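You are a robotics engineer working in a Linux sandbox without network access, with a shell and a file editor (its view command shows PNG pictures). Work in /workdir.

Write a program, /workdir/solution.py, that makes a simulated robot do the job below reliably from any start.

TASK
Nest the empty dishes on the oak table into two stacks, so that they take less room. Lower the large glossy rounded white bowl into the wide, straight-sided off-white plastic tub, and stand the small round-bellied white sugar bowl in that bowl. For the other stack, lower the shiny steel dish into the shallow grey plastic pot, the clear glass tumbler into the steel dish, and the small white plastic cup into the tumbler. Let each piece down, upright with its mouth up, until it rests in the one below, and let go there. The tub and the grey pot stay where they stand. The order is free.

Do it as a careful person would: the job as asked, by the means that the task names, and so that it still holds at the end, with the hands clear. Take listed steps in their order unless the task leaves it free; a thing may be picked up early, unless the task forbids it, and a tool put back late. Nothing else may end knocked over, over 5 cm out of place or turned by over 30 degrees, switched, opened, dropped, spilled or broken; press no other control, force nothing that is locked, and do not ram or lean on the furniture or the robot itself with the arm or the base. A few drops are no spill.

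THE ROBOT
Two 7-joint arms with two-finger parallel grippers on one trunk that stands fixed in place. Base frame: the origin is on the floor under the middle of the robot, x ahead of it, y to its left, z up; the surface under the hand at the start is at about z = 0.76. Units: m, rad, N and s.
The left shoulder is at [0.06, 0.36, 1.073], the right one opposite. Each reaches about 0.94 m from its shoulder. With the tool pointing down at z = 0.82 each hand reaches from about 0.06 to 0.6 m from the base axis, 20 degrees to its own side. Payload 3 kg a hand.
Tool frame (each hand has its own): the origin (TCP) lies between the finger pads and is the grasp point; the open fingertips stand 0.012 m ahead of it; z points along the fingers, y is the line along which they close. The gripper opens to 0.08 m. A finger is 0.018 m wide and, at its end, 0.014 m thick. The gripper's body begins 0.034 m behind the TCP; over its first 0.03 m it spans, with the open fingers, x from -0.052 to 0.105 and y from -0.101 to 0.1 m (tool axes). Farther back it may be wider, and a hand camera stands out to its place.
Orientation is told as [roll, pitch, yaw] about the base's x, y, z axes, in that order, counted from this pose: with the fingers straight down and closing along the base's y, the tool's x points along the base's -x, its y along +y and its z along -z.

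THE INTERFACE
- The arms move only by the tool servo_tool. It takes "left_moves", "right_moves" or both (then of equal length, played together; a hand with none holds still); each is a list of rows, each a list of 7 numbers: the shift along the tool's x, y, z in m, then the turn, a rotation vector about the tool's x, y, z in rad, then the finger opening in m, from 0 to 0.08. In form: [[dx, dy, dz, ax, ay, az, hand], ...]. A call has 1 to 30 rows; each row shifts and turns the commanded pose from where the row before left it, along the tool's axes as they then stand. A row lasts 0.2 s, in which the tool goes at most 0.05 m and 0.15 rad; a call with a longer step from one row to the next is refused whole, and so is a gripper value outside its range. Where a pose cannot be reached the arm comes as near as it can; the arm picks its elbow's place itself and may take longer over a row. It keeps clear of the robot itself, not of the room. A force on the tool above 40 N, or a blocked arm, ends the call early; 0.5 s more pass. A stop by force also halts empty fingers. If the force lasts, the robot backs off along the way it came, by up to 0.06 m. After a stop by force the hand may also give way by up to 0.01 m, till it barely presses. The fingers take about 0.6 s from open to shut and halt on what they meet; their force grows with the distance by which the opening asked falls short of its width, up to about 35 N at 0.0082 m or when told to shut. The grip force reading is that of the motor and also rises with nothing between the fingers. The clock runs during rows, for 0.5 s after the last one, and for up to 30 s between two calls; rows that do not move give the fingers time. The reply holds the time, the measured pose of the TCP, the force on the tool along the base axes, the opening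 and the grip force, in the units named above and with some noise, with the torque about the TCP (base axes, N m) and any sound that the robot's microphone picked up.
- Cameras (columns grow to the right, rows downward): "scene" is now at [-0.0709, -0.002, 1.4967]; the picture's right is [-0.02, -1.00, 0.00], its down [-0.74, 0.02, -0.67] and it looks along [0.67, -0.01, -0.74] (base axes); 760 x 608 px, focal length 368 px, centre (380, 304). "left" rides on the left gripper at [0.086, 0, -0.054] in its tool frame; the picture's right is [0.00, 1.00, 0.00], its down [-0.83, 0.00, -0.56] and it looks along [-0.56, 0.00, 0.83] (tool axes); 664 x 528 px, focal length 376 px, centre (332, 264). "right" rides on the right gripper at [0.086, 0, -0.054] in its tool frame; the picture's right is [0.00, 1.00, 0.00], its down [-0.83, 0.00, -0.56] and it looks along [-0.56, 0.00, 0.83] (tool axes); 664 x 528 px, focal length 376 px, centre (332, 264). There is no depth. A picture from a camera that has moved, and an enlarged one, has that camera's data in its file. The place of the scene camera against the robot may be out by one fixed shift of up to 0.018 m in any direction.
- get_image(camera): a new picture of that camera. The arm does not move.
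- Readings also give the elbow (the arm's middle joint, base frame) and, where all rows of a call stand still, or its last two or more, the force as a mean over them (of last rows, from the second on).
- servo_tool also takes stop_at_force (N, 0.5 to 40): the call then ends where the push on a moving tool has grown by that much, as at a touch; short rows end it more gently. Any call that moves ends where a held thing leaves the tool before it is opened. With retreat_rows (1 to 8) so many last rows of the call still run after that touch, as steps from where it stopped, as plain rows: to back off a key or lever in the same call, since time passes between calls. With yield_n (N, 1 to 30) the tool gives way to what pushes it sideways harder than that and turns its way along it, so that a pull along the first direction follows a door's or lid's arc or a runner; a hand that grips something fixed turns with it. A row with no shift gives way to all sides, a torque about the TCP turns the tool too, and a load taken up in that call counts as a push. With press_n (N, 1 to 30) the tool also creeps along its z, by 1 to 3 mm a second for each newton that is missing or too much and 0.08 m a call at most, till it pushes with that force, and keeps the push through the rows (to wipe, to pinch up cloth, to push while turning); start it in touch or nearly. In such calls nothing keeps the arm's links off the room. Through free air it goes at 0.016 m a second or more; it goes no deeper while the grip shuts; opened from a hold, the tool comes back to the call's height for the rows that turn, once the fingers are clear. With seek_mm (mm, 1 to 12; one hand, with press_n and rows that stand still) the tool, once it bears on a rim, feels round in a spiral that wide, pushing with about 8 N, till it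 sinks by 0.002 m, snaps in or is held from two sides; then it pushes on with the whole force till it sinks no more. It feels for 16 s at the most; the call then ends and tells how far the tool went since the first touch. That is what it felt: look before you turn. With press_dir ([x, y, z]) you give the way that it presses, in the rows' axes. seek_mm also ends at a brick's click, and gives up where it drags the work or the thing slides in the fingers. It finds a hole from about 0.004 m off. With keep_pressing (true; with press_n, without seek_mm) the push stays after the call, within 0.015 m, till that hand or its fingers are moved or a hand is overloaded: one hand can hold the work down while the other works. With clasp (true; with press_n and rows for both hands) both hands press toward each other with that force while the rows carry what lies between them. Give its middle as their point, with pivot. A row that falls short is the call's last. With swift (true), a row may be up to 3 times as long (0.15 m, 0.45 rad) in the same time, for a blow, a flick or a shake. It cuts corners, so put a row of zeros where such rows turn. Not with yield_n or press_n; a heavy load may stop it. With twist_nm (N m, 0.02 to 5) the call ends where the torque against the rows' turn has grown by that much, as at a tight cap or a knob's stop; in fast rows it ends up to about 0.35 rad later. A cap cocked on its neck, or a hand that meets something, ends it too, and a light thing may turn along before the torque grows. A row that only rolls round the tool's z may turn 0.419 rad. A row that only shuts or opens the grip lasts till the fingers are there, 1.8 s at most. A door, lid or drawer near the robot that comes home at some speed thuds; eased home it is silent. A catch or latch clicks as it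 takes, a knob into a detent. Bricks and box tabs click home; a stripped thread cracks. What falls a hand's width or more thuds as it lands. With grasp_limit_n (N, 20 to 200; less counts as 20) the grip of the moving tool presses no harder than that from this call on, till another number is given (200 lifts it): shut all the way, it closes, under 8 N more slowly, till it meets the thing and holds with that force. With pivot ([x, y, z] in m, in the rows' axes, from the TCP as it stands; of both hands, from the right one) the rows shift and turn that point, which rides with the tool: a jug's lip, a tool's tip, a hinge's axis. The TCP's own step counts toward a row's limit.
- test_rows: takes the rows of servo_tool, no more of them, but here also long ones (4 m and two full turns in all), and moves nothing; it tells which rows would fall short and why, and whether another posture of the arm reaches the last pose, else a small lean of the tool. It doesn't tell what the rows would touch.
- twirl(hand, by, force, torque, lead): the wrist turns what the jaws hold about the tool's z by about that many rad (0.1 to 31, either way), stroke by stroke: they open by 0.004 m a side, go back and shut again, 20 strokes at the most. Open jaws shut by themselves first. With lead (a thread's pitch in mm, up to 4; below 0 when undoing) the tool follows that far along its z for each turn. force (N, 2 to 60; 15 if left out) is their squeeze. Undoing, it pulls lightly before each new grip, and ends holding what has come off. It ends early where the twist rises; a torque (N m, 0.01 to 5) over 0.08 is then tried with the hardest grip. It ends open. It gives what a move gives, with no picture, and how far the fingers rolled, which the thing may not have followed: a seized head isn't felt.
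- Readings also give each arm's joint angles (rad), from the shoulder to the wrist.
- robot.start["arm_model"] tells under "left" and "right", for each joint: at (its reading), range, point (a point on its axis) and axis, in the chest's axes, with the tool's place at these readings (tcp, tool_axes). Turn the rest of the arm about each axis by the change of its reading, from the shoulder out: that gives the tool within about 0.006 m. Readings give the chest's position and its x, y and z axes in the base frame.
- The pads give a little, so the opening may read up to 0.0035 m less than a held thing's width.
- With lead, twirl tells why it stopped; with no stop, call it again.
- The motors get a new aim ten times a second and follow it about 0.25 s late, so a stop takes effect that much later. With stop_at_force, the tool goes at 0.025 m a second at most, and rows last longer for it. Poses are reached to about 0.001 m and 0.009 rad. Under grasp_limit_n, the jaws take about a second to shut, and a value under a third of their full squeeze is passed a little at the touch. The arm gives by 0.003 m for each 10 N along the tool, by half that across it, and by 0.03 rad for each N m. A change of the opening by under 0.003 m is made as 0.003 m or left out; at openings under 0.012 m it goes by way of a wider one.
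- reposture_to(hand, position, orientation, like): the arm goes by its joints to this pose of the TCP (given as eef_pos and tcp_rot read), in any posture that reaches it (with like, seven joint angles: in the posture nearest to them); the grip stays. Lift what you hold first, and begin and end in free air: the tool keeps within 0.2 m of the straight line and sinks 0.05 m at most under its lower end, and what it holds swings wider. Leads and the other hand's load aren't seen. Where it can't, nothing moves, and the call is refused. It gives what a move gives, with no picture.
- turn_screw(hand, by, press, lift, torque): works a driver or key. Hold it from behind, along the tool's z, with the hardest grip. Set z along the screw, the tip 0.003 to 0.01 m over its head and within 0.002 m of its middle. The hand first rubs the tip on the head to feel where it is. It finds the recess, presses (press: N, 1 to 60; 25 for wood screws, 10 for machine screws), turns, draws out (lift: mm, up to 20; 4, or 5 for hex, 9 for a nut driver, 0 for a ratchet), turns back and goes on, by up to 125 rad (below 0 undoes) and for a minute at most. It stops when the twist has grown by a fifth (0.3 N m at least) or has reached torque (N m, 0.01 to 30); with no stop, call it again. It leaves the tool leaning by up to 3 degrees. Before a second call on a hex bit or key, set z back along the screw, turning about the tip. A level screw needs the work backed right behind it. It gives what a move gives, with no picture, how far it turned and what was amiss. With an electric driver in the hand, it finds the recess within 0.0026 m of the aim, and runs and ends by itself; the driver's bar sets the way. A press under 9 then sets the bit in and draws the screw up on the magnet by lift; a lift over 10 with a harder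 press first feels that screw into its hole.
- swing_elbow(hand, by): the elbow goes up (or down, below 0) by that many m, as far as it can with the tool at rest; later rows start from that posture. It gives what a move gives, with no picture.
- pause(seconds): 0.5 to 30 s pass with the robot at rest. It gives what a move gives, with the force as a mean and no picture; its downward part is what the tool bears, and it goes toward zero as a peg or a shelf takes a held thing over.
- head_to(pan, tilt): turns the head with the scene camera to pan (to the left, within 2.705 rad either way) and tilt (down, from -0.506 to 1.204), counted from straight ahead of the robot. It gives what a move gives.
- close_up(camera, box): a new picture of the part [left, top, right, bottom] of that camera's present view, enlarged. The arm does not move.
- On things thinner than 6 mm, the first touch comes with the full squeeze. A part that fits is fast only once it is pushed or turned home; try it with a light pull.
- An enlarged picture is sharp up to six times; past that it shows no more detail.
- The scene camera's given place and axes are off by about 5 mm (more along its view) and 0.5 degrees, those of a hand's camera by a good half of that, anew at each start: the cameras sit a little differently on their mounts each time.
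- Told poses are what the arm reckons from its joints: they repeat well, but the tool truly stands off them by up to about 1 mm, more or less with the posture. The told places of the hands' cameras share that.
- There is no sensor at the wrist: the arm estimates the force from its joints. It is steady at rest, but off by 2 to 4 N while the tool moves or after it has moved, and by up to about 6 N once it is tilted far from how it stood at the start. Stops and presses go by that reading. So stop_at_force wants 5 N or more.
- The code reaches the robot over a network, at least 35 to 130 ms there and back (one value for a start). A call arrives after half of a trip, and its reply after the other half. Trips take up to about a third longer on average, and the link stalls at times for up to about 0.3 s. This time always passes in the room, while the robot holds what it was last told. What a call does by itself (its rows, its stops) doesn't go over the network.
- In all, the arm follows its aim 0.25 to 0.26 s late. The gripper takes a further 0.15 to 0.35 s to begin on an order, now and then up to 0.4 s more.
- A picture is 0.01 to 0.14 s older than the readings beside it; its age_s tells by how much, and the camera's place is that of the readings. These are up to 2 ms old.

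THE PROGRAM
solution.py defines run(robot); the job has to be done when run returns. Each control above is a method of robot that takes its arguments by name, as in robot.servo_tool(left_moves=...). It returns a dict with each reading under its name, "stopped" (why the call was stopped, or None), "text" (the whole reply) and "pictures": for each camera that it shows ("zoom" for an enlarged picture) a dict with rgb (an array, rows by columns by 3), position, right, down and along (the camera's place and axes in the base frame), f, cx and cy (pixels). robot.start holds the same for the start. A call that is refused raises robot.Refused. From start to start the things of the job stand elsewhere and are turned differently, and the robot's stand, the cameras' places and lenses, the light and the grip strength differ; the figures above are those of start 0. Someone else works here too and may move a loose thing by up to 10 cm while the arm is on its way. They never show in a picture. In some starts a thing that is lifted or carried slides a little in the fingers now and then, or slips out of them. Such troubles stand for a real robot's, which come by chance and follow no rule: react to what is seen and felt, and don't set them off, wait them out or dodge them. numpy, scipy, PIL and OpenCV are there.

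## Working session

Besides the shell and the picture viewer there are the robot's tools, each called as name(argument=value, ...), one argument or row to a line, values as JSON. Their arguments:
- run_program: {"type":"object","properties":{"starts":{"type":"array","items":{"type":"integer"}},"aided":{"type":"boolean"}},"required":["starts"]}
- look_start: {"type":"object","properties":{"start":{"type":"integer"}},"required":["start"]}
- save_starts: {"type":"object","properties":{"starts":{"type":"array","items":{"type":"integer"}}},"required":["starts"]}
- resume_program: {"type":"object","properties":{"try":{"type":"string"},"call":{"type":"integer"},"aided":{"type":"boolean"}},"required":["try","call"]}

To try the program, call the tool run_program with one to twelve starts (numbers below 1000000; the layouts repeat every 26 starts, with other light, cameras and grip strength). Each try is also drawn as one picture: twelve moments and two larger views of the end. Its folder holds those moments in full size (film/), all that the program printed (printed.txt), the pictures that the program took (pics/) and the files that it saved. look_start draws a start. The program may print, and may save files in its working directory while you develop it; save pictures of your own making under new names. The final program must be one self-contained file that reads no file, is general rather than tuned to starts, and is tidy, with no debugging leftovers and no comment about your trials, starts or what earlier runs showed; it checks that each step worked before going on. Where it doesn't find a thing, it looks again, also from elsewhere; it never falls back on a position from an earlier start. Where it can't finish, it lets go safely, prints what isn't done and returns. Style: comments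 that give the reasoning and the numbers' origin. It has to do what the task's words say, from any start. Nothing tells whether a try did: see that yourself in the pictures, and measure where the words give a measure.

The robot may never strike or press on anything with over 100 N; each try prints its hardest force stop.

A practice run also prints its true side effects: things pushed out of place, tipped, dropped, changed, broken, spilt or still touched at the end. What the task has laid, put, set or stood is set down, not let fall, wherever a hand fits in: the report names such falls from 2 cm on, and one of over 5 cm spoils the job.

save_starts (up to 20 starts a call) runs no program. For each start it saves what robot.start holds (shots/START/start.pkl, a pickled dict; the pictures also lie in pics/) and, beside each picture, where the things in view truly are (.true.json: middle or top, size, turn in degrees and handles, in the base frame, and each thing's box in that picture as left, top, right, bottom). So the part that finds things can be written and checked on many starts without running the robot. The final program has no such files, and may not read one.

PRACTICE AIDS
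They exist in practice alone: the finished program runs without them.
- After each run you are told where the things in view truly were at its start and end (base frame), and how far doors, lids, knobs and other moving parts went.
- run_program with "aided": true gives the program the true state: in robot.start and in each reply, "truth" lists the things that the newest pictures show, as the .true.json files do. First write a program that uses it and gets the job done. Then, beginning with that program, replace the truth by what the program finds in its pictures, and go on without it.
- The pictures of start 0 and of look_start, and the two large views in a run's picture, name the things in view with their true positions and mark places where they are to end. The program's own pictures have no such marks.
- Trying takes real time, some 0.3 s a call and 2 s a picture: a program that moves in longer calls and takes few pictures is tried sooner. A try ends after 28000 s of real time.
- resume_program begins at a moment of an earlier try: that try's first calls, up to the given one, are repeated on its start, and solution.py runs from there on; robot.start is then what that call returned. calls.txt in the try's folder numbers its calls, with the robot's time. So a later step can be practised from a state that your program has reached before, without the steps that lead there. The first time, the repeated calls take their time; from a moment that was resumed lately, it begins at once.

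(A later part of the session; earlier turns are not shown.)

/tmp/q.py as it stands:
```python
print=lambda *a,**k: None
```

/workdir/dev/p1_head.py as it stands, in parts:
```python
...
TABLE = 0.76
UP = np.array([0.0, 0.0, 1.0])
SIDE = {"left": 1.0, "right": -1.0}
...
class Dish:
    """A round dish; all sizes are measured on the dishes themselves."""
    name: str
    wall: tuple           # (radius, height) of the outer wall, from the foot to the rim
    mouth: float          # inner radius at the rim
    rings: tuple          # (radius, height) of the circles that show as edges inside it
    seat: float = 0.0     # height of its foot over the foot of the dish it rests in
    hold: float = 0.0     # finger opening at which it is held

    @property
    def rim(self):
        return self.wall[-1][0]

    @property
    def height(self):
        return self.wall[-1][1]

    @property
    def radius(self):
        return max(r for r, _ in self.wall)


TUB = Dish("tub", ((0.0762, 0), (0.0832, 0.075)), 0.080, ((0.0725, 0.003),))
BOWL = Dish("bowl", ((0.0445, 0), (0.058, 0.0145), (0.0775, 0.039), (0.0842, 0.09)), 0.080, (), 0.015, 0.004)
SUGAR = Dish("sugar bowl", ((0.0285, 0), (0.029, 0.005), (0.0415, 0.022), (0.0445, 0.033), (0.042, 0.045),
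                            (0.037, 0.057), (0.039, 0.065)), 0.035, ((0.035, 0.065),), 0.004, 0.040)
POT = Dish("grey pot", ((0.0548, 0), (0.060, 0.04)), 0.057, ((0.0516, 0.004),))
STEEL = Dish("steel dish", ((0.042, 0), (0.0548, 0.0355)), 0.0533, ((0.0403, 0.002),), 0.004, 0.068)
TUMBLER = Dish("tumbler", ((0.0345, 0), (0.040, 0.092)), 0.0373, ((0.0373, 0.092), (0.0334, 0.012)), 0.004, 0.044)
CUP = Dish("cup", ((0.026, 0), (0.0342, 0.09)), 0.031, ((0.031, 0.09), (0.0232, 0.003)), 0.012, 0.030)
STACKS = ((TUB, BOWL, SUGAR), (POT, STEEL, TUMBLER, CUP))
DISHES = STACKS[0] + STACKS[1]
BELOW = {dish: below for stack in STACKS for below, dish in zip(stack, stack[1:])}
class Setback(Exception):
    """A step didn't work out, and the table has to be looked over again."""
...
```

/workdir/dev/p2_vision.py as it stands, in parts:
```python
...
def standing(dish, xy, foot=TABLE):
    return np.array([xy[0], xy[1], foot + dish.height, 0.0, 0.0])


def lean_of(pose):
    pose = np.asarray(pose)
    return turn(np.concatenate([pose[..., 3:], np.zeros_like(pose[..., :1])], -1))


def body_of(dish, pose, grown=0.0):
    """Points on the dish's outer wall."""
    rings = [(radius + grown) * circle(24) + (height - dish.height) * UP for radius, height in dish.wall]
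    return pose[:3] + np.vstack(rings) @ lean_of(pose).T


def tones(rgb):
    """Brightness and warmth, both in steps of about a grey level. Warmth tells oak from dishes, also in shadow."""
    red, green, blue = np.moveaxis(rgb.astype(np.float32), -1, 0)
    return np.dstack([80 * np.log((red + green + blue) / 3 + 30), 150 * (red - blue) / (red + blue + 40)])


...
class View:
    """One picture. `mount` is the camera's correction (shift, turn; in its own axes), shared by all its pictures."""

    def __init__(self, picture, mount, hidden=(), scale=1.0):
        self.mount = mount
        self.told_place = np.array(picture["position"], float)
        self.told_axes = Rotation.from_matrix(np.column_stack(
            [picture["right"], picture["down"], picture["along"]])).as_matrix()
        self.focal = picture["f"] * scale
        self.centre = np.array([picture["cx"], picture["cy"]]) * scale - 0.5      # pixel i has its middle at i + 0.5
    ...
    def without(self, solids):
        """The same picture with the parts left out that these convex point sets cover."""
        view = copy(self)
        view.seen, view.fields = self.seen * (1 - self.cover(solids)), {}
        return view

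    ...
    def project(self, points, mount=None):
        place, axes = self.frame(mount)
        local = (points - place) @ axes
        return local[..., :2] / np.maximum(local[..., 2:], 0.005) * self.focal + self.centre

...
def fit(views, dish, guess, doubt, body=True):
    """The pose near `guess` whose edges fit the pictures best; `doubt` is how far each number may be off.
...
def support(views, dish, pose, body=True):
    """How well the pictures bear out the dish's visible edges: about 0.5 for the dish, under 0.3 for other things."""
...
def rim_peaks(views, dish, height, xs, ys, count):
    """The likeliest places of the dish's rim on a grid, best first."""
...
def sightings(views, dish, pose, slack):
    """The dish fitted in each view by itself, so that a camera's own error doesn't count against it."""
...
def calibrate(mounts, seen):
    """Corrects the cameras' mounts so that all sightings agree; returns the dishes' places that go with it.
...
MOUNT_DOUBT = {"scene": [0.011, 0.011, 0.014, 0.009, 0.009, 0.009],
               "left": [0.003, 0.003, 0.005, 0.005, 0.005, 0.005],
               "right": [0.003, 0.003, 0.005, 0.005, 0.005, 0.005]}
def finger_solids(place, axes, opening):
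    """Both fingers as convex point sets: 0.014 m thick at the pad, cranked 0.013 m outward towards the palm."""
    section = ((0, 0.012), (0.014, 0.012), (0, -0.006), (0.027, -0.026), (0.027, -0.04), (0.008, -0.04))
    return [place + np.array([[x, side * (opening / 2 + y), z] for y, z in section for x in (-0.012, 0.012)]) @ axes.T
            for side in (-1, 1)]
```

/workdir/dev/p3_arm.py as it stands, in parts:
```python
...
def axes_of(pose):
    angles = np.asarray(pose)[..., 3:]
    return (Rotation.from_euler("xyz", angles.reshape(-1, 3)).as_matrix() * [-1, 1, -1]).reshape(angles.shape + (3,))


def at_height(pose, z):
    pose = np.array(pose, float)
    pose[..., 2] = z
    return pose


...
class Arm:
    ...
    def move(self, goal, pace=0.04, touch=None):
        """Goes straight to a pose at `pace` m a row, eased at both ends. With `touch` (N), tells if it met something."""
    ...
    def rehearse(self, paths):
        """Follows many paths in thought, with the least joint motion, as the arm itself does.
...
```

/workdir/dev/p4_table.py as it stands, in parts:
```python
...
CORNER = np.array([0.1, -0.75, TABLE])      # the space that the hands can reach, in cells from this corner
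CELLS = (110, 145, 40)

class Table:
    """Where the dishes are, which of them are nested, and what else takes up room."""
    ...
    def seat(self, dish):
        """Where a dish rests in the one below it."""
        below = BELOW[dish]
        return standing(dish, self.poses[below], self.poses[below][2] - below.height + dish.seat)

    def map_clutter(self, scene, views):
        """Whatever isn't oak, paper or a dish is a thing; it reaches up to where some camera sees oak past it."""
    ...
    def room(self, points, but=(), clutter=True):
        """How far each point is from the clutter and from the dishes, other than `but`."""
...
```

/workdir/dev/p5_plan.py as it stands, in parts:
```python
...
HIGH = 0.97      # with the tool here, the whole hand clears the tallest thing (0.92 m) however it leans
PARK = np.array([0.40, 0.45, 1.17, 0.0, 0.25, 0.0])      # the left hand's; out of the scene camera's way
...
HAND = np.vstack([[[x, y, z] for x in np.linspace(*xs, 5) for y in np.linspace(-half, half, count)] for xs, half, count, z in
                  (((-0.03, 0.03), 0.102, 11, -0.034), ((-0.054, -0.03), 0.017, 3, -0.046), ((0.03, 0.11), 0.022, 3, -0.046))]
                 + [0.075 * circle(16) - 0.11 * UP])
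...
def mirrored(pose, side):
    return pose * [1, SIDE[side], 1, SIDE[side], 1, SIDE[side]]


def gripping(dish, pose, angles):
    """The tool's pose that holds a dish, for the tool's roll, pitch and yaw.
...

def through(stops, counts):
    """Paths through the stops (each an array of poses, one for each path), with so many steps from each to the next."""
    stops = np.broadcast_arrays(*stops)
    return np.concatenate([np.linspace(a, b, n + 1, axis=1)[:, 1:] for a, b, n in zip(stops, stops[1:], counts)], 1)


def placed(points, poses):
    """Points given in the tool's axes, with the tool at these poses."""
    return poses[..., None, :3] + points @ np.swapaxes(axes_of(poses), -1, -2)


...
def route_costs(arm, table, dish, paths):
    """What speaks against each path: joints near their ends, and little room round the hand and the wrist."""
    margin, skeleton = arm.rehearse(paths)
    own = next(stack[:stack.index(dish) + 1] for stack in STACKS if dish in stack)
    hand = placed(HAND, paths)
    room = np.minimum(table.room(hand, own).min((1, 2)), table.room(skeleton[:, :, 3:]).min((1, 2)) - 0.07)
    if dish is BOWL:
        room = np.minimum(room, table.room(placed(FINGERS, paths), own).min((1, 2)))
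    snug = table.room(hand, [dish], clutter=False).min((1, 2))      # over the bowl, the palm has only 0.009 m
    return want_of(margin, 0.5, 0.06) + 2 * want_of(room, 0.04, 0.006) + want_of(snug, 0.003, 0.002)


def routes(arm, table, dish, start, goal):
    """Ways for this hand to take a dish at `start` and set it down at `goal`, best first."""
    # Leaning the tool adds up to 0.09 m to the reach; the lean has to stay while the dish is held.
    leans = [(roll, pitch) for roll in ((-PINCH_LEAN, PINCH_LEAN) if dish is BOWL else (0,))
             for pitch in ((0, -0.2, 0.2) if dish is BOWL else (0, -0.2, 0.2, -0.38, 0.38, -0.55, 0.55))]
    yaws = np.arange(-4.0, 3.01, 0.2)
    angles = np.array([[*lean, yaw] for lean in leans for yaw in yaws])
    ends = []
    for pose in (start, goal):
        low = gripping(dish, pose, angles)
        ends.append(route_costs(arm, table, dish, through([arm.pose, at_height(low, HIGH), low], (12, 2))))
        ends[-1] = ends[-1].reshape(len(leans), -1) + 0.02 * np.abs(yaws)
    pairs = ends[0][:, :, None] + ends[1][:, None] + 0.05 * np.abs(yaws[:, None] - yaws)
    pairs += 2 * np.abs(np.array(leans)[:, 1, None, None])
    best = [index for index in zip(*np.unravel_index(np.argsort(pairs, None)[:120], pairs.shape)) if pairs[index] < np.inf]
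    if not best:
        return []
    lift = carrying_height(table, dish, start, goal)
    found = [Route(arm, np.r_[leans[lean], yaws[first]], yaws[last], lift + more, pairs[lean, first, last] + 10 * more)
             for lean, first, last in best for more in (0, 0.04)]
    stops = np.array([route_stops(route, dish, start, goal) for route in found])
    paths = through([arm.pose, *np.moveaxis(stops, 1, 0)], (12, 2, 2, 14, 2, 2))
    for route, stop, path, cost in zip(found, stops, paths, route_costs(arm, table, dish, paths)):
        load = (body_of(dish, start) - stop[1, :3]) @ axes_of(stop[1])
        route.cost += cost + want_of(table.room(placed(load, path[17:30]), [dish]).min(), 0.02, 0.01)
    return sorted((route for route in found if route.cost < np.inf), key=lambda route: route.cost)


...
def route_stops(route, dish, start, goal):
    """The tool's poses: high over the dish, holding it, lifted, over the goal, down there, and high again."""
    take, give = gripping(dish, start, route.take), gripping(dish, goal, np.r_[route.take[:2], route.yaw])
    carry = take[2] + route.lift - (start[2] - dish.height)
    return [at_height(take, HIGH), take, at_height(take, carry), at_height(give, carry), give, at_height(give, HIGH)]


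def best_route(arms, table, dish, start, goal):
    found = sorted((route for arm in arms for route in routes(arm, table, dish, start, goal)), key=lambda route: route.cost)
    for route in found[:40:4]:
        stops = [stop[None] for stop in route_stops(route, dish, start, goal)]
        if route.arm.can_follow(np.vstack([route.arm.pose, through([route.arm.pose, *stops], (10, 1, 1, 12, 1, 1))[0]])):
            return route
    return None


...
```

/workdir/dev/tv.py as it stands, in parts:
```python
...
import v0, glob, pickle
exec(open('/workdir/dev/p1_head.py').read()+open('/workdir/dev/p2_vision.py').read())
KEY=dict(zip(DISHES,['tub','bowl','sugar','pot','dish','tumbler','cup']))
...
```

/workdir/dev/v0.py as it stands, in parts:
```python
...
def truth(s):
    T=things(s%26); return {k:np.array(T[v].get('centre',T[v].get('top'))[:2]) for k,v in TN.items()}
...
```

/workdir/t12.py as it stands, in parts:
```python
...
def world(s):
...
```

```bash
cd /workdir; python - <<'E'
p=open('dev/p5_plan.py').read()
p=p.replace('''table.room(skeleton[:, :, 3:]).min((1, 2)) - 0.07)''','''table.room(links).min((1, 2)) - 0.065)''')
p=p.replace('''    hand = placed(HAND, paths)
''','''    hand = placed(HAND, paths)
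    # The forearm and the wrist are about 0.065 m thick round the line from the elbow to 0.2 m behind the tool.
    links = np.concatenate([np.linspace(skeleton[:, :, 3], skeleton[:, :, 4], 5, axis=2), placed(-0.2 * UP[None], paths)], 2)
''')
open('dev/p5_plan.py','w').write(p)
E
sed -i 's/CELLS = (110, 145, 40)/CELLS = (110, 145, 50)/' dev/p4_table.py
python t12.py | sed 's/ p+0.0//g; s/ y+0.0>+0.0//g'
```

```text
0 bow:l y-0.8>-0.6 h0.86 c0.0 | sug:r p+0.2 y+1.2>+1.2 h0.94 c2.3 VIA | sug:l p-0.2 y-0.2>-0.2 h0.89 c0.4 | dis:l y+0.4>+0.4 h0.83 c0.0 | tum:r h0.83 c0.0 | cup:r y+0.4>+0.4 h0.89 c0.2 9s
1 bow:r y-0.6>-0.4 h0.86 c0.0 | sug:l p+0.2 y-3.2>-1.8 h0.83 c0.6 VIA | sug:r y-0.4>-0.4 h0.89 c0.3 | dis:l h0.83 c0.0 | tum:r h0.83 c0.0 | cup:r h0.89 c0.0 9s
2 bow:l y-0.4>-0.4 h0.86 c0.0 | sug:l p-0.6 y-0.4>-2.8 h0.79 c2.0 VIA | sug:r h0.89 c0.1 | dis:l h0.83 c0.0 | tum:l y-0.4>-0.4 h0.83 c0.8 | cup:l h0.89 c0.0 9s
3 bow:l h0.86 c0.0 | sug:l y+0.4>-0.4 h0.89 c0.2 | dis:l y+0.8>+0.8 h0.88 c0.0 | tum:l h0.83 c0.0 | cup:r h0.89 c0.0 6s
4 bow:l y-0.8>-0.6 h0.86 c0.0 | sug:l p-0.2 y-0.4>-0.6 h0.95 c0.6 | dis:l y-2.2>-2.8 h0.83 c0.1 | tum:r y+1.0>+1.0 h0.83 c0.0 | cup:r h0.89 c0.0 6s
5 bow:l h0.86 c0.0 | sug:r p-0.2 y+0.2>-0.8 h0.89 c0.5 | dis:l h0.83 c0.0 | tum:r y+0.8>+0.8 h0.88 c0.4 | cup:r h0.89 c0.0 6s
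6 bow:l y-0.4>-0.4 h0.86 c0.0 | sug:l p-0.2 y-1.0>-1.0 h0.89 c0.5 | dis:l y+0.8>+0.8 h0.83 c0.1 | tum:r y+1.0>+1.0 h0.83 c0.0 | cup:r h0.89 c0.0 6s
7 bow:l h0.86 c0.0 | sug:r y-0.8>-0.8 h0.95 c0.2 | dis:r y+1.2>+1.2 h0.83 c0.1 | tum:r h0.88 c0.0 | cup:r h0.89 c0.0 6s
8 bow:r y-0.4>-0.4 h0.86 c0.0 | sug:r y-0.8>-0.8 h0.94 c0.3 | dis:l p-0.4 y-0.2>-0.2 h0.83 c0.8 | tum:l p+0.4 y-1.8>-3.0 h0.87 c0.9 | cup:l p-0.4 h0.89 c0.8 5s
9 bow:r y-0.6>-0.6 h0.86 c0.0 | sug:r p-0.6 y+0.0>+1.6 h0.79 c1.3 VIA | sug:r y-0.4>-0.4 h0.89 c0.3 | dis:l y-0.8>-0.8 h0.83 c0.0 | tum:r y+1.0>+1.0 h0.87 c0.0 | cup:l h0.89 c0.0 8s
10 bow:r y-0.4>-0.4 h0.86 c0.0 | sug:r y+0.4>-0.8 h0.90 c0.5 | dis:l y+0.2>+0.2 h0.83 c0.0 | tum:r h0.83 c0.0 | cup:l h0.89 c0.1 6s
11 bow:r y-0.4>-0.4 h0.86 c0.0 | sug:r y+0.8>-0.4 h0.89 c0.4 | dis:l h0.83 c0.0 | tum:r h0.83 c0.0 | cup:l h0.89 c0.0 6s
12 bow:r y-0.4>-0.4 h0.86 c0.0 | sug:r y-0.6>-0.4 h0.94 c0.1 | dis:l h0.83 c0.0 | tum:l h0.83 c0.0 | cup:r h0.89 c0.1 6s
13 bow:l h0.86 c0.0 | sug:l p+0.6 y-3.4>-3.0 h0.82 c1.3 VIA | sug:r y+0.2>+0.0 h0.89 c0.2 | dis:l h0.83 c0.0 | tum:r h0.83 c0.1 | cup:l h0.89 c0.1 8s
14 bow:r h0.86 c0.0 | sug:l p+0.4 y-3.0>-3.0 h0.79 c0.9 VIA | sug:r y-0.6>-0.4 h0.89 c0.1 | dis:l h0.83 c0.0 | tum:r h0.88 c0.0 | cup:l h0.89 c0.0 8s
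15 bow:l h0.86 c0.0 | sug:l p-0.2 y-0.4>-0.6 h0.95 c1.9 | dis:l y-0.4>-0.4 h0.83 c0.0 | tum:r h0.83 c0.0 | cup:r h0.89 c0.1 6s
16 bow:l y-0.8>-0.2 h0.86 c0.0 | sug:l p-0.2 y-0.2>-0.2 h0.79 c0.4 VIA | sug:r y+0.0>-0.4 h0.89 c0.9 | dis:l h0.83 c0.0 | tum:l h0.83 c0.1 | cup:r h0.89 c0.0 11s
17 bow:l y+0.6>+0.2 h0.86 c0.0 | sug:r p-0.6 y-0.2>+1.0 h0.79 c2.1 VIA | sug:r y-0.2>-0.4 h0.89 c0.3 | dis:l h0.83 c0.1 | tum:l h0.83 c0.2 | cup:r h0.89 c0.0 9s
18 bow:r y+0.2>+0.2 h0.86 c0.0 | sug:r p-0.2 y+0.4>-0.2 h0.89 c0.8 | dis:l h0.83 c0.0 | tum:l h0.83 c0.0 | cup:r h0.89 c0.0 5s
19 bow:r y-0.4>-0.4 h0.90 c0.2 | sug:l p+0.6 y-3.4>-1.0 h0.83 c2.6 VIA | sug:r y+0.6>+0.0 h0.89 c0.2 | dis:l h0.83 c0.0 | tum:r p-0.2 y+0.2>+0.2 h0.83 c0.4 | cup:l h0.89 c0.0 9s
20 bow:l h0.86 c0.0 | sug:r y-0.2>-1.2 h0.95 c2.4 | dis:l y-0.4>-0.4 h0.83 c0.0 | tum:l h0.83 c0.0 | cup:r h0.89 c0.0 6s
21 bow:r y+0.2>+0.2 h0.92 c1.0 | sug:l p-0.6 y-0.4>-0.8 h0.79 c2.4 VIA | sug:r h0.89 c0.3 | dis:l h0.83 c0.0 | tum:r y+0.4>+0.4 h0.83 c0.0 | cup:r h0.89 c0.0 8s
22 bow:l h0.86 c0.0 | sug:FAIL | dis:l y+0.8>+0.8 h0.83 c0.0 | tum:l h0.83 c0.0 | cup:r p-0.4 y+0.2>+0.2 h0.89 c0.8 9s
23 bow:l h0.86 c0.0 | sug:r p-0.2 y+0.0>-1.2 h0.95 c1.3 | dis:l h0.83 c0.0 | tum:r h0.83 c0.0 | cup:r y+0.2>+0.2 h0.89 c0.2 6s
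24 bow:r y-0.6>-0.4 h0.86 c0.0 | sug:r p-0.2 y+0.0>-1.2 h0.95 c1.7 | dis:l h0.83 c0.0 | tum:r h0.83 c0.0 | cup:l h0.89 c0.2 6s
25 bow:r y-0.4>-0.4 h0.86 c0.0 | sug:r p-0.2 y-0.4>-1.2 h0.95 c1.5 | dis:l h0.83 c0.0 | tum:r h0.83 c0.0 | cup:r h0.89 c0.0 6s
```

```bash
cd /workdir; sed -i 's/want_of(snug, 0.003, 0.002)/want_of(snug, 0.009, 0.005)/' dev/p5_plan.py; cat > t13.py <<'E'
exec(open('t12.py').read().split("if __name__")[0])
np.set_printoptions(linewidth=220,precision=3,suppress=True)
for s in range(26):
    T=v0.truth(s); print(s,np.round(T['sugar']-T['tub']-[.232,.139],3),end='; ')
print()
for s,d,side,pitch in ((22,SUGAR,1,0),(22,SUGAR,1,-.2),(22,SUGAR,1,.2),(22,SUGAR,1,-.38),(22,SUGAR,1,.38),(22,SUGAR,0,-.38)):
    arms,t=world(s); arm=arms[side]; t.poses[BOWL]=t.seat(BOWL)
    pose=t.poses[d]; yaws=np.arange(-3,3.1,.4)
    low=gripping(d,pose,[[0,pitch,y] for y in yaws]); paths=through([arm.pose,at_height(low,HIGH),low],(12,2))
    m,sk=arm.rehearse(paths); own=[TUB,BOWL,SUGAR]
    print(s,d.name,side,pitch,pose[:3]); print(' margin',m); print(' hand',t.room(placed(HAND,paths),own).min((1,2)))
E
python t13.py
```

```text
0 [0.097 0.045]; 1 [0.099 0.363]; 2 [0.109 0.16 ]; 3 [0.046 0.338]; 4 [0.144 0.23 ]; 5 [-0.051  0.315]; 6 [0.048 0.317]; 7 [0.056 0.167]; 8 [0.039 0.168]; 9 [0.158 0.178]; 10 [0.069 0.263]; 11 [0.013 0.296]; 12 [0.08  0.212]; 13 [0.157 0.321]; 14 [0.081 0.432]; 15 [0.151 0.199]; 16 [0.135 0.272]; 17 [0.179 0.148]; 18 [-0.014  0.312]; 19 [0.174 0.336]; 20 [0.137 0.066]; 21 [0.118 0.317]; 22 [0.117 0.022]; 23 [0.11  0.103]; 24 [0.168 0.11 ]; 25 [0.134 0.07 ]; 
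22 sugar bowl 1 0 [ 0.778 -0.129  0.825]
 margin [0.    0.    0.    0.053 0.454 0.579 0.579 0.579 0.579 0.579 0.579 0.579 0.58  0.58  0.58  0.58 ]
 hand [-0.003  0.012  0.009 -0.005 -0.005 -0.005 -0.005 -0.005 -0.005 -0.005 -0.004 -0.005 -0.005 -0.005 -0.002  0.001]
22 sugar bowl 1 -0.2 [ 0.778 -0.129  0.825]
 margin [-1.    -1.     0.     0.     0.297  0.663  0.768  0.773  0.772  0.771  0.771  0.715  0.594  0.446  0.281  0.125]
 hand [ 0.002  0.018  0.013 -0.004 -0.005 -0.005 -0.005 -0.005 -0.005 -0.005 -0.005 -0.005 -0.005 -0.005 -0.005 -0.005]
22 sugar bowl 1 0.2 [ 0.778 -0.129  0.825]
 margin [0.    0.    0.    0.2   0.586 0.466 0.3   0.133 0.024 0.062 0.212 0.386 0.546 0.68  0.781 0.785]
 hand [-0.005 -0.005 -0.004 -0.005 -0.005 -0.005 -0.005 -0.005 -0.005 -0.005 -0.005 -0.005 -0.005 -0.005 -0.002 -0.005]
22 sugar bowl 1 -0.38 [ 0.778 -0.129  0.825]
 margin [-1.    -1.    -1.     0.     0.16   0.495  0.761  0.761  0.76   0.76   0.759  0.758  0.591  0.29  -0.289 -1.   ]
 hand [ 0.007  0.022  0.016  0.001 -0.005 -0.005 -0.005 -0.005 -0.005 -0.005 -0.005 -0.005 -0.005 -0.005 -0.005 -0.005]
22 sugar bowl 1 0.38 [ 0.778 -0.129  0.825]
 margin [ 0.     0.     0.     0.363  0.624  0.337 -0.308 -1.    -1.    -1.    -1.     0.107  0.5    0.743  0.796  0.795]
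 hand [-0.005 -0.005 -0.005 -0.005 -0.005 -0.005 -0.005 -0.005 -0.005 -0.005 -0.003 -0.002 -0.005 -0.005 -0.005 -0.005]
22 sugar bowl 0 -0.38 [ 0.778 -0.129  0.825]
 margin [-1.    -1.    -1.    -1.    -1.    -0.022  0.114 -0.031 -0.441 -1.    -1.    -1.    -1.    -1.    -1.    -1.   ]
 hand [ 0.014  0.031  0.02   0.001 -0.005 -0.005 -0.005 -0.005 -0.005 -0.005 -0.005 -0.005 -0.005  0.007  0.013  0.009]
```

```bash
cd /workdir; python - <<'E'
p=open('dev/p5_plan.py').read()
p=p.replace('''def through(''','''def gate(parked, low):
    """Between the parked hand and a pose low over the table, it stays above the carton for most of the way."""
    return at_height(0.25 * parked + 0.75 * low, 1.13)


def through(''')
p=p.replace('''through([arm.pose, at_height(low, HIGH), low], (12, 2))''','''through([arm.pose, gate(arm.pose, low), at_height(low, HIGH), low], (9, 3, 2))''')
p=p.replace('''    paths = through([arm.pose, *np.moveaxis(stops, 1, 0)], (12, 2, 2, 14, 2, 2))''','''    paths = through(np.moveaxis(stops, 1, 0), (9, 3, 2, 2, 14, 2, 2))''')
p=p.replace('''(body_of(dish, start) - stop[1, :3]) @ axes_of(stop[1])''','''(body_of(dish, start) - stop[3, :3]) @ axes_of(stop[3])''')
p=p.replace('''"""The tool's poses: high over the dish,''','''"""The tool's poses: parked, on its way, high over the dish,''')
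p=p.replace('''    return [at_height(take, HIGH), take, at_height(take, carry), at_height(give, carry), give, at_height(give, HIGH)]''','''    return [route.arm.pose, gate(route.arm.pose, take), at_height(take, HIGH), take, at_height(take, carry),
            at_height(give, carry), give, at_height(give, HIGH)]''')
p=p.replace('''through([route.arm.pose, *stops], (10, 1, 1, 12, 1, 1))''','''through(stops, (8, 3, 1, 1, 12, 1, 1))''')
open('dev/p5_plan.py','w').write(p)
E
python t12.py | sed 's/ p+0.0//g; s/ y+0.0>+0.0//g' | cut -d'|' -f2,3 | sed 's/| dis.*//' | paste - -
cat > dev/p6_job.py <<'E'
# ---------------------------------------------------------------- the job

# Where the left hand looks from (the right one mirrors it): parked, over the near side, across, and over the far side.
OUTLOOKS = np.array([PARK, [0.38, 0.20, 1.17, 0, 0.4, 0.1], [0.60, 0.20, 1.17, 0, 0.3, -1.4], [0.67, 0.14, 1.17, 0, 0.25, 0.1]])
SURE = 0.29      # the least support that counts as having seen a dish
TOUCH = 6        # N; the force reading is off by up to 4 N while the tool moves


class Job:
    def __init__(self, robot):
        self.robot = robot
        self.arms = [Arm(robot, side) for side in SIDE]
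        self.mounts = {name: np.zeros(6) for name in MOUNT_DOUBT}
        self.table = Table()
        self.surveys = 0

    def run(self):
        self.robot.head_to(pan=0.0, tilt=0.85)
        for _ in range(8):
            try:
                for arm in self.arms:
                    self.park(arm)
                self.survey()
                if not self.undone():
                    return
                for dish in self.undone():
                    if dish in self.table.poses and self.in_place(BELOW[dish]):
                        self.nest(dish)
            except Setback as setback:
                print(f"Looking again: {setback}.")

    def undone(self):
        return [dish for dish in BELOW if dish not in self.table.nested]

    def in_place(self, dish):
        return dish in self.table.nested or dish not in BELOW and dish in self.table.poses

    # Looking

    def hand_view(self, arm, scale=1.0):
        picture = self.robot.get_image(camera=arm.side)["pictures"][arm.side]
        return View(picture, self.mounts[arm.side], finger_solids(arm.pose[:3], axes_of(arm.pose), arm.opening), scale)

    def scene_view(self):
        """The part of the table within the arms' reach, enlarged."""
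        whole = View(self.robot.get_image(camera="scene")["pictures"]["scene"], np.zeros(6))
        corners = whole.project(np.array([[x, y, TABLE + z] for x in (0.3, 1.0) for y in (-0.56, 0.56) for z in (0, 0.1)]))
        box = np.r_[corners.min(0) - 5, corners.max(0) + 25].clip(0, whole.tones.shape[1::-1] * 2)
        picture = self.robot.close_up(camera="scene", box=box.astype(int).tolist())["pictures"]["zoom"]
        return View(picture, self.mounts["scene"])

    def confirm(self, views, dish, guess, doubt):
        """The dish's pose if it is seen near the guess, else None. A nested dish shows only its mouth."""
        body = dish not in self.table.nested
        pose = fit(views, dish, guess, np.array(doubt), body)
        return pose if support(views, dish, pose, body) > SURE else None

    def survey(self):
        """Looks over the whole table from the head and both hands; each time from slightly other places."""
        table, views = self.table, []
        shift = np.array([0.03, 0.04, 0, 0, 0, 0.3]) * (0, 1, -1)[self.surveys % 3]
        self.surveys += 1
        scene = self.scene_view()
        for arm in self.arms:
            for outlook in OUTLOOKS:
                arm.move(mirrored(outlook + shift, arm.side))
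                views.append(self.hand_view(arm))
            self.park(arm)
        near = (0.004, 0.004, 0.002, 0.02, 0.02)
        for stack in STACKS:
            # The top of a stack vouches for the dishes under it.
            built = [dish for dish in stack if self.in_place(dish)]
            for group in [built] * bool(built) + [[dish] for dish in stack if dish in table.poses and dish not in built]:
                if self.confirm(views + [scene], group[-1], table.poses[group[-1]], near) is None:
                    for dish in group:
                        del table.poses[dish]
                        table.nested.discard(dish)
        self.search(scene, views, [dish for dish in DISHES if dish not in table.poses])
        for dish in self.undone():
            if self.in_place(BELOW[dish]):
                table.nested.add(dish)
                pose = self.confirm(views + [scene], dish, table.seat(dish), near)
                if pose is not None and self.seated(dish, pose):
                    table.poses[dish] = pose
                else:
                    table.nested.discard(dish)
        table.map_clutter(scene, views)

    def search(self, scene, views, dishes):
        """Finds dishes anywhere on the top; each place goes to the dish that fits it best."""
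        xs, ys = np.arange(0.15, 1.02, 0.002), np.arange(-0.62, 0.62, 0.002)
        offers, seen = [], {}
        for dish in dishes:
            for peak in rim_peaks(views, dish, TABLE + dish.height, xs, ys, 4):
                found = sightings(views, dish, peak, 0.004)
                if found:
                    pose = standing(dish, np.median([own for _, own, _, _ in found], axis=0))
                    found += sightings([scene], dish, pose, 0.012)
                    _, _, supports, shown = zip(*found)
                    offers.append((np.dot(supports, shown) / (sum(shown) + 0.3), dish, pose, found))
        for score, dish, pose, found in sorted(offers, key=lambda offer: -offer[0]):
            if score > SURE and dish not in seen and self.table.room(pose[:3] - dish.height * UP, clutter=False) > 0.5 * dish.rim:
                seen[dish] = pose, [sighting for sighting in found if sighting[2] > SURE]
                self.table.poses[dish] = pose
        if len(seen) >= 4:      # fewer dishes don't pin the cameras down
            poses = calibrate(self.mounts, seen)
            for dish, pose in poses.items():
                seen[dish] = pose, [sighting for sighting in sightings(views + [scene], dish, pose, 0.0015) if sighting[2] > SURE]
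            self.table.poses.update(calibrate(self.mounts, seen))

    def seated(self, dish, pose):
        """Whether a dish stands upright, in the middle of the one below and down in it."""
        miss = pose - self.table.seat(dish)
        return np.hypot(*miss[:2]) < 0.015 and abs(miss[2]) < dish.play and np.hypot(*miss[3:]) < 0.12

    # Handling

    def park(self, arm):
        """Straight up from wherever the hand is, then back to its side."""
        parked = mirrored(PARK, arm.side)
        if np.abs(arm.pose - parked).max() > 0.02:
            if arm.pose[2] < HIGH - 0.01:
                arm.move(at_height(arm.pose, HIGH), 0.02)
            if arm.pose[2] < 1.12:
                arm.move(gate(parked, arm.pose))
            arm.move(parked)

    def nest(self, dish):
        for _ in range(3):
            route, spot = route_to_nest(self.arms, self.table, dish)
            origin = self.take(route, dish)
            try:
                self.carry(route, dish, origin, spot)
            except Setback:
                self.put_back(route.arm, dish, origin, route)
                raise
            self.let_go(route.arm, dish, spot)
            self.park(route.arm)
            if spot is None:
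                return

    def take(self, route, dish):
        """Grips the dish and returns the tool's pose there. It looks before each stage, as the dish may be moved."""
        arm, table = route.arm, self.table
        arm.grip(dish.loose)
        grip = gripping(dish, table.poses[dish], route.take)
        arm.move(gate(arm.pose, grip))
        arm.move(at_height(grip, HIGH))
        for over in (0.025, 0.0, None):      # at 0.025 m the fingertips are still above the rim
            pose = self.confirm([self.hand_view(arm, 0.6)], dish, table.poses[dish], (0.003, 0.003, 0.001, 0, 0))
            if pose is None:
                raise Setback(f"the {dish.name} isn't where it was")
            if over is not None:
                table.poses[dish] = np.r_[pose[:2], table.poses[dish][2:]]
                grip = gripping(dish, table.poses[dish], route.take)
                if np.hypot(*(grip - arm.pose)[:2]) > 0.003:
                    arm.move(at_height(grip, arm.pose[2]), 0.02)
                if arm.move(at_height(grip, grip[2] + over), 0.01, TOUCH + 2):
                    raise Setback(f"the hand touched something on its way down to the {dish.name}")
        arm.grip(dish.tight)
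        if not self.holds(arm, dish):
            arm.grip(dish.loose)
            raise Setback(f"the fingers missed the {dish.name}")
        return grip

    def holds(self, arm, dish):
        """Fingers that hold something stop short of the opening asked."""
        return 0.0015 < abs(arm.opening - dish.tight) < abs(dish.loose - dish.tight) - 0.005

    def carry(self, route, dish, origin, spot):
        """Takes the dish to its seat, or to a spot on the top, and lowers it until it rests there."""
        arm, table = route.arm, self.table
        start, goal = table.poses[dish], table.seat(dish) if spot is None else spot
        load = (start[:3] - origin[:3]) @ axes_of(origin)
        for stop, pace in zip(route_stops(route, dish, start, goal)[4:6], (0.015, 0.03)):
            arm.move(stop, pace)
            if not self.holds(arm, dish):
                raise Setback(f"the {dish.name} slipped out")
        # The dish may sit askew in the fingers. Seen in one picture with its seat, the camera's own error drops out.
        view = self.hand_view(arm, 0.6)
        slack = 0.007 if dish is BOWL else 0.003
        held = self.confirm([view], dish, np.r_[arm.pose[:3] + axes_of(arm.pose) @ load, 0, 0], (slack, slack, 0.003, 0.04, 0.04))
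        if held is None:
            raise Setback(f"the {dish.name} has shifted in the fingers")
        if spot is None:
            below = BELOW[dish]
            pose = self.confirm([view.without([body_of(dish, held, 0.001)])], below, table.poses[below], (0.002, 0.002, 0, 0, 0))
            if pose is None:
                raise Setback(f"the {below.name} isn't where it was")
            table.poses[below] = pose
            goal = table.seat(dish)
        level = lean_of(held).T if np.hypot(*held[3:]) > 0.035 else np.eye(3)      # less is the picture's own scatter
        angles = Rotation.from_matrix(level @ axes_of(arm.pose) * [-1, 1, -1]).as_euler("xyz")
        angles[2] += 2 * np.pi * np.round((arm.pose[5] - angles[2]) / (2 * np.pi))
        rest = np.r_[goal[:3] + level @ (arm.pose[:3] - held[:3]), angles]
        arm.move(at_height(rest, arm.pose[2]), 0.01)
        self.lower(arm, dish, rest)

    def lower(self, arm, dish, rest):
        """Lets the dish down until it bears on something, which has to be at the depth of its seat."""
        touched = arm.move(at_height(rest, rest[2] + dish.play), 0.01, TOUCH)
        if not touched:
            touched = arm.move(at_height(rest, rest[2] - dish.play - 0.004), 0.002, TOUCH)
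        if not touched or arm.pose[2] > rest[2] + dish.play:
            raise Setback(f"the {dish.name} didn't come to rest at the right depth")

    def put_back(self, arm, dish, origin, route):
        """Sets a dish that couldn't be placed down where it came from, so that the hand is free to look."""
        if self.holds(arm, dish):
            height = origin[2] + route.lift - (self.table.poses[dish][2] - dish.height)
            arm.move(at_height(arm.pose, height), 0.015)
            arm.move(at_height(origin, height), 0.03)
            arm.move(at_height(origin, origin[2] - 0.01), 0.003, TOUCH)
        arm.grip(dish.loose)

    def let_go(self, arm, dish, spot):
        """Frees the fingers, draws them out, and checks from above how the dish stands."""
        table = self.table
        arm.grip(dish.loose)
        table.poses[dish] = table.seat(dish) if spot is None else spot
        if spot is None:
            table.nested.add(dish)
        arm.move(at_height(arm.pose, HIGH), 0.02)
        pose = self.confirm([self.hand_view(arm, 0.6)], dish, table.poses[dish], (0.004, 0.004, dish.play / 2, 0.03, 0.03))
        if pose is None or spot is None and not self.seated(dish, pose):
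            raise Setback(f"the {dish.name} doesn't stand as it should")
        table.poses[dish] = np.r_[pose[:2], pose[2] if dish is BOWL else table.poses[dish][2], 0, 0]


def run(robot):
    job = Job(robot)
    job.run()
    for dish in job.undone():
        print(f"Not done: the {dish.name} isn't in the {BELOW[dish].name}.")
E
python - <<'E'
p=open('/workdir/dev/p1_head.py').read()
p=p.replace('''    hold: float = 0.0     # finger opening at which it is held
''','''    play: float = 0.006   # how far that height may be off
    loose: float = 0.0    # finger opening to go in and out with
    tight: float = 0.0    # finger opening to ask for to hold it
''')
p=p.replace('(), 0.015, 0.004)','(), 0.018, 0.016, 0.04, 0.0)').replace('0.004, 0.040)','0.004, 0.006, 0.016, 0.048)').replace('0.004, 0.068)','0.004, 0.006, 0.044, 0.078)').replace('0.004, 0.044)','0.002, 0.006, 0.02, 0.053)').replace('0.012, 0.030)','0.012, 0.006, 0.013, 0.038)')
open('/workdir/dev/p1_head.py','w').write(p)
E
cat > dev/p9_log.py <<'E'


# ---- development logging (not part of the final program)
import pickle, time as _time
_TN={TUB:'plastic tub',BOWL:'bowl',SUGAR:'sugar bowl',POT:'plastic pot',STEEL:'coin dish',TUMBLER:'tumbler',CUP:'plastic cup'}
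_S={'truth':{}, 'n':0, 't':0, 'last':{}}
np.set_printoptions(precision=4,suppress=True,linewidth=200)
class _Rob:
    Refused=None
    def __init__(s,r): s._r=r; s.start=r.start; s.Refused=r.Refused
    def __getattr__(s,k):
        f=getattr(s._r,k)
        def g(**kw):
            r=f(**kw); _S['n']+=1; _S['t']=r.get('t',_S['t']); _S['last']=r
            if k in('get_image','close_up'):
                for x in r.get('truth') or []:
                    if 'centre' in x: _S['truth'][x['name']]=(x,_S['n'])
                    elif x['name']=='white tub': _S['truth']['plastic tub']=(dict(centre=[*x['top'][:2],x['top'][2]-.003+.0375],tilt=0),_S['n'])
                    elif x['name']=='shelf lid': _S['truth']['plastic pot']=(dict(centre=[*x['top'][:2],x['top'][2]-.004+.02],tilt=0),_S['n'])
            return r
        return g
def _err(d,p):
    x,n=_S['truth'].get(_TN[d],(None,0))
    if x is None: return ''
    c=p[:3]-lean_of(p)@UP*d.height/2
    return 'err %s tilt %.1f/%s%s'%(np.round((c-x['centre'])*1e3,1),np.degrees(np.hypot(*p[3:])),x['tilt'],'' if n==_S['n'] else ' (old)')
def _log(*a): print('[%d %.0fs]'%(_S['n'],_S['t']),*a,flush=True)
_confirm=Job.confirm
def _c(self,views,dish,guess,doubt):
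    body=dish not in self.table.nested
    p=fit(views,dish,guess,np.array(doubt),body); out=_confirm(self,views,dish,guess,doubt)
    _log('  confirm',dish.name,len(views),'sup %.2f'%support(views,dish,p,body),'shown %.2f'%views[0].shown(dish,p),'d',np.round((p-guess)*1e3,1),_err(dish,p),'' if out is not None else 'NO')
    if len(views)==1:
        v=views[0]; pickle.dump(dict(rgb=v.rgb,seen=v.seen>0,place=v.told_place,axes=v.told_axes,focal=v.focal,centre=v.centre,mount=v.mount.copy(),dish=dish.name,guess=guess,doubt=doubt,body=body,pose=p,truth=_S['truth'].get(_TN[dish])),open('c%03d_%s.pkl'%(_S['n'],dish.name.split()[0]),'wb'))
    return out
Job.confirm=_c
_survey=Job.survey
def _s(self):
    _survey(self); _log('survey',{k:np.round(v*1e3).astype(int).tolist() for k,v in self.mounts.items()},'nested',[d.name for d in self.table.nested],'missing',[d.name for d in DISHES if d not in self.table.poses])
    for d,p in self.table.poses.items(): _log('   ',d.name,p[:3],_err(d,p))
    pickle.dump(dict(h=self.table.height,inland=self.table.inland,poses={d.name:p for d,p in self.table.poses.items()}),open('map%d.pkl'%self.surveys,'wb'))
Job.survey=_s
_move=Arm.move
def _m(self,goal,pace=0.04,touch=None):
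    try: out=_move(self,goal,pace,touch)
    except Setback: _log('  MOVE FAILED',goal,self.pose,self.joints,_S['last']['text'][:200]); raise
    r=_S['last']
    if goal[2]<1.1: _log('  move',self.side[0],np.round(goal,3),'off',np.round((self.pose-goal)[:3]*1e3,1),'F',r[self.side+'_force'],'op',self.opening,'TOUCH' if out else '')
    return out
Arm.move=_m
_grip=Arm.grip
def _g(self,o): _grip(self,o); _log('  grip',o,'->',self.opening,_S['last'][self.side+'_grasp_force'],'F',_S['last'][self.side+'_force'])
Arm.grip=_g
_rtn=route_to_nest
def route_to_nest(arms,table,dish):
    t=_time.process_time(); r,spot=_rtn(arms,table,dish)
    _log('ROUTE',dish.name,r.arm.side,r.take,'%.1f lift %.3f cost %.2f'%(r.yaw,r.lift,r.cost),spot,'%.1fs'%(_time.process_time()-t),r.arm.joints); return r,spot
_run=run
def run(robot): _run(_Rob(robot))
E
cat > build.sh <<'E'
#!/bin/sh
cd /workdir/dev; cat p1_head.py p2_vision.py p3_arm.py p4_table.py p5_plan.py p6_job.py > ../solution.py
[ "$1" = final ] || cat p9_log.py >> ../solution.py
python -m py_compile ../solution.py
E
chmod +x build.sh; ./build.sh
```

```text
 sug:r y-0.4>-1.0 h0.95 c4.4 	 sug:l p+0.2 y-3.2>-1.8 h0.83 c0.6 VIA | sug:r y-0.4>-0.4 h0.89 c0.3 
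 sug:l p-0.6 y-0.4>-2.8 h0.79 c2.0 VIA | sug:r h0.89 c0.1 	 sug:l y+0.4>-0.4 h0.89 c0.2 
 sug:l p-0.2 y-0.4>-0.4 h0.79 c0.5 VIA | sug:r h0.89 c0.9 	 sug:l h0.83 c0.0 VIA | sug:r h0.89 c0.0 
 sug:l h0.79 c0.0 VIA | sug:r h0.89 c0.2 	 sug:r y-0.8>-0.8 h0.95 c0.2 
 sug:r y-0.8>-0.8 h0.94 c0.3 	 sug:r p-0.6 y+0.0>+1.4 h0.79 c1.3 VIA | sug:r y-0.4>-0.4 h0.89 c0.3 
 sug:r y+0.4>-0.8 h0.90 c0.5 	 sug:r y+0.8>-0.4 h0.89 c0.4 
 sug:r y-0.6>-0.4 h0.94 c0.1 	 sug:l p+0.6 y-3.4>-3.0 h0.82 c1.3 VIA | sug:r y+0.2>+0.0 h0.89 c0.2 
 sug:l p+0.4 y-3.0>-3.0 h0.79 c0.9 VIA | sug:r y-0.6>-0.4 h0.89 c0.1 	 sug:r p-0.4 h0.79 c0.8 VIA | sug:r h0.89 c0.9 
 sug:l p-0.2 y-0.2>-0.2 h0.79 c0.4 VIA | sug:r y+0.0>-0.4 h0.89 c0.9 	 sug:r p-0.6 y-0.2>+1.0 h0.79 c2.2 VIA | sug:r y-0.2>-0.4 h0.89 c0.3 
 sug:l p-0.2 y-0.4>-0.2 h0.83 c0.5 VIA | sug:r h0.89 c0.0 	 sug:l p+0.6 y-3.6>-1.0 h0.83 c2.5 VIA | sug:r y+0.6>+0.0 h0.89 c0.2 
 sug:r y-0.4>-1.2 h0.95 c1.5 	 sug:l p-0.6 y-0.4>-0.8 h0.79 c2.4 VIA | sug:r h0.89 c0.3 
 sug:r y-0.6>-1.0 h0.98 c4.5 	 sug:r y+0.0>+1.6 h0.79 c1.0 VIA | sug:r h0.89 c0.2 
 sug:r p-0.4 y-0.6>+0.0 h0.79 c0.9 VIA | sug:r h0.89 c0.1 	 sug:r p-0.2 y-0.4>+1.8 h0.79 c1.6 VIA | sug:r y-0.2>-0.2 h0.89 c0.3 
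```

run_program(
  starts=[203],
  aided=true,
)

```text
start 203: the program ran to its end; ended at 609 s after 321 calls; force stops 0; side effects: none; picture: runs/009_start203/film.png
truly, at the start (base frame, m): bowl middle [0.772, -0.15, 0.805], turned -96.0 degrees; white tub top [0.529, -0.44, 0.763], turned -90.0 degrees; sugar bowl middle [0.879, 0.016, 0.792], turned 177.0 degrees; desk bowl top [0.772, -0.15, 0.764], turned -96.0 degrees; coin dish middle [0.587, 0.172, 0.778], turned 97.0 degrees; shelf lid top [0.568, 0.006, 0.764], turned -102.0 degrees; tumbler middle [0.377, 0.321, 0.806], turned -108.0 degrees; coin dish top [0.587, 0.172, 0.762], turned 97.0 degrees; plastic cup middle [0.351, 0.175, 0.805], turned -89.0 degrees; cleaner bottle middle [0.761, -0.301, 0.84], turned -80.0 degrees; silver tinsel bag middle [0.744, -0.414, 0.817]; big carton left flap middle [0.85, -0.526, 1.035], turned to 140.8 degrees (shut 0.0, open 260.0); plastic pot middle [0.568, 0.006, 0.78], turned -102.0 degrees; screwdriver middle [0.398, -0.315, 0.768], turned -86.0 degrees; plastic tub middle [0.529, -0.44, 0.798], turned -90.0 degrees; small speaker middle [0.67, -0.508, 0.815], turned -90.0 degrees
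truly, at the end (base frame, m): bowl middle [0.721, -0.148, 0.805], turned -78.0 degrees; white tub top [0.529, -0.44, 0.763], turned -90.0 degrees; sugar bowl middle [0.879, 0.016, 0.792], turned 177.0 degrees; desk bowl top [0.721, -0.148, 0.764], turned -78.0 degrees; coin dish middle [0.587, 0.172, 0.778], turned 97.0 degrees; shelf lid top [0.568, 0.006, 0.764], turned -102.0 degrees; tumbler middle [0.377, 0.321, 0.806], turned -108.0 degrees; coin dish top [0.587, 0.172, 0.762], turned 97.0 degrees; plastic cup middle [0.351, 0.175, 0.805], turned -89.0 degrees; plastic pot middle [0.568, 0.006, 0.78], turned -102.0 degrees; cleaner bottle middle [0.761, -0.301, 0.84], turned -80.0 degrees; silver tinsel bag middle [0.744, -0.414, 0.817]; glue bottle middle [1.041, -0.201, 0.81], turned -90.0 degrees; paper sheet middle [0.393, -0.241, 0.76], its own corners [[0.31, -0.393, 0.76], [0.49, -0.385, 0.76], [0.477, -0.089, 0.764], [0.297, -0.096, 0.76]], 100% lying open; screwdriver middle [0.398, -0.315, 0.768], turned -86.0 degrees; pompom bag middle [1.015, -0.315, 0.81]
truly, parts that move: big carton left flap turns from 0 (shut) to 260 (open) degrees: 140.8 at the start, 140.8 to 140.8 on the way, 140.8 at the end
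 tilt 0.0/0 (old)
[302 567s]     steel dish [0.5877 0.1725 0.7955] err [ 0.7  0.5 -0.3] tilt 0.0/0 (old)
[302 567s]     sugar bowl [0.8803 0.0162 0.825 ] err [1.3 0.2 0.5] tilt 0.0/0 (old)
[302 567s]     cup [0.3517 0.1752 0.85  ] err [ 0.7  0.2 -0. ] tilt 0.0/0 (old)
[302 567s]     tumbler [0.3777 0.3214 0.852 ] err [ 0.7  0.4 -0. ] tilt 0.0/0 (old)
[302 567s]     bowl [ 0.7104 -0.1466  0.85  ] err [-4.6  1.4 -0. ] tilt 0.0/0 (old)
[303 567s] ROUTE bowl right [-0.135  0.     0.   ] 0.0 lift 0.860 cost 0.00 None 0.9s [ 0.096 -0.515 -0.258  2.271 -0.157  1.621 -0.105]
[304 573s]   grip 0.04 -> 0.0403 0.1 F [-0.5, -1.1, -1.0]
[306 578s]   move r [ 0.71  -0.066  0.97  -0.135  0.     0.   ] off [0.1 1.1 0.1] F [-2.2, -1.7, -2.2] op 0.0403 
[307 578s]   confirm bowl 1 sup 0.58 shown 1.00 d [ 5.2 -1.7  1.3  0.  -0. ] err [ 0.6 -0.2  1.3] tilt 0.0/0 
[308 579s]   move r [ 0.716 -0.068  0.97  -0.135  0.     0.   ] off [-0.1 -1.3  0.4] F [-1.2, -1.6, -1.7] op 0.0403 
[309 584s]   move r [ 0.716 -0.068  0.867 -0.135  0.     0.   ] off [0.2 0.5 0.3] F [-1.3, -0.6, -0.6] op 0.0403 
[310 584s]   confirm bowl 1 sup 0.51 shown 0.44 d [-0.4 -0.4  1.8  0.  -0. ] err [ 0.1 -0.7  1.8] tilt 0.0/0 
[311 586s]   move r [ 0.715 -0.068  0.842 -0.135  0.     0.   ] off [-0.1  0.3 -0.1] F [-0.7, 0.1, 0.2] op 0.0403 
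[312 586s]   confirm bowl 1 sup 0.34 shown 0.25 d [ 0.1 -0.1  1.5 -0.   0. ] err [ 0.2 -0.8  1.5] tilt 0.0/0 
[313 588s]   grip 0.0 -> 0.004 43.4 F [-2.0, -1.3, 0.1]
[314 590s]   move r [ 0.715 -0.068  0.942 -0.135  0.     0.   ] off [ 0.7  0.5 -0.7] F [-0.6, -0.9, -3.8] op 0.004 
[315 593s]   move r [ 0.53  -0.36   0.942 -0.135  0.     0.   ] off [ 0.3 -0.5 -0.2] F [-0.4, -1.7, -3.9] op 0.004 
[316 593s]   confirm bowl 1 sup 0.06 shown 0.14 d [ 9.   0.2 -1.2  0.4 22.8] err [ 0.4 -0.9 -2.3] tilt 1.3/2 NO
[317 595s]   move r [ 0.531 -0.36   0.942 -0.136  0.    -0.002] off [-0.1  0.4 -0.2] F [-0.7, -1.6, -3.8] op 0.004 
[318 598s]   move r [ 0.715 -0.068  0.942 -0.135  0.     0.   ] off [-0.7  0.2  0.1] F [-0.8, -0.9, -3.3] op 0.004 
[320 607s]   move r [ 0.715 -0.068  0.832 -0.135  0.     0.   ] off [-0.4  0.3 10. ] F [-0.9, -0.3, -2.5] op 0.004 TOUCH
[321 608s]   grip 0.04 -> 0.0399 0.1 F [-1.5, 0.1, -0.2]
Looking again: the bowl has shifted in the fingers.
Not done: the bowl isn't in the tub.
Not done: the sugar bowl isn't in the bowl.
Not done: the steel dish isn't in the grey pot.
Not done: the tumbler isn't in the steel dish.
Not done: the cup isn't in the tumbler.
```

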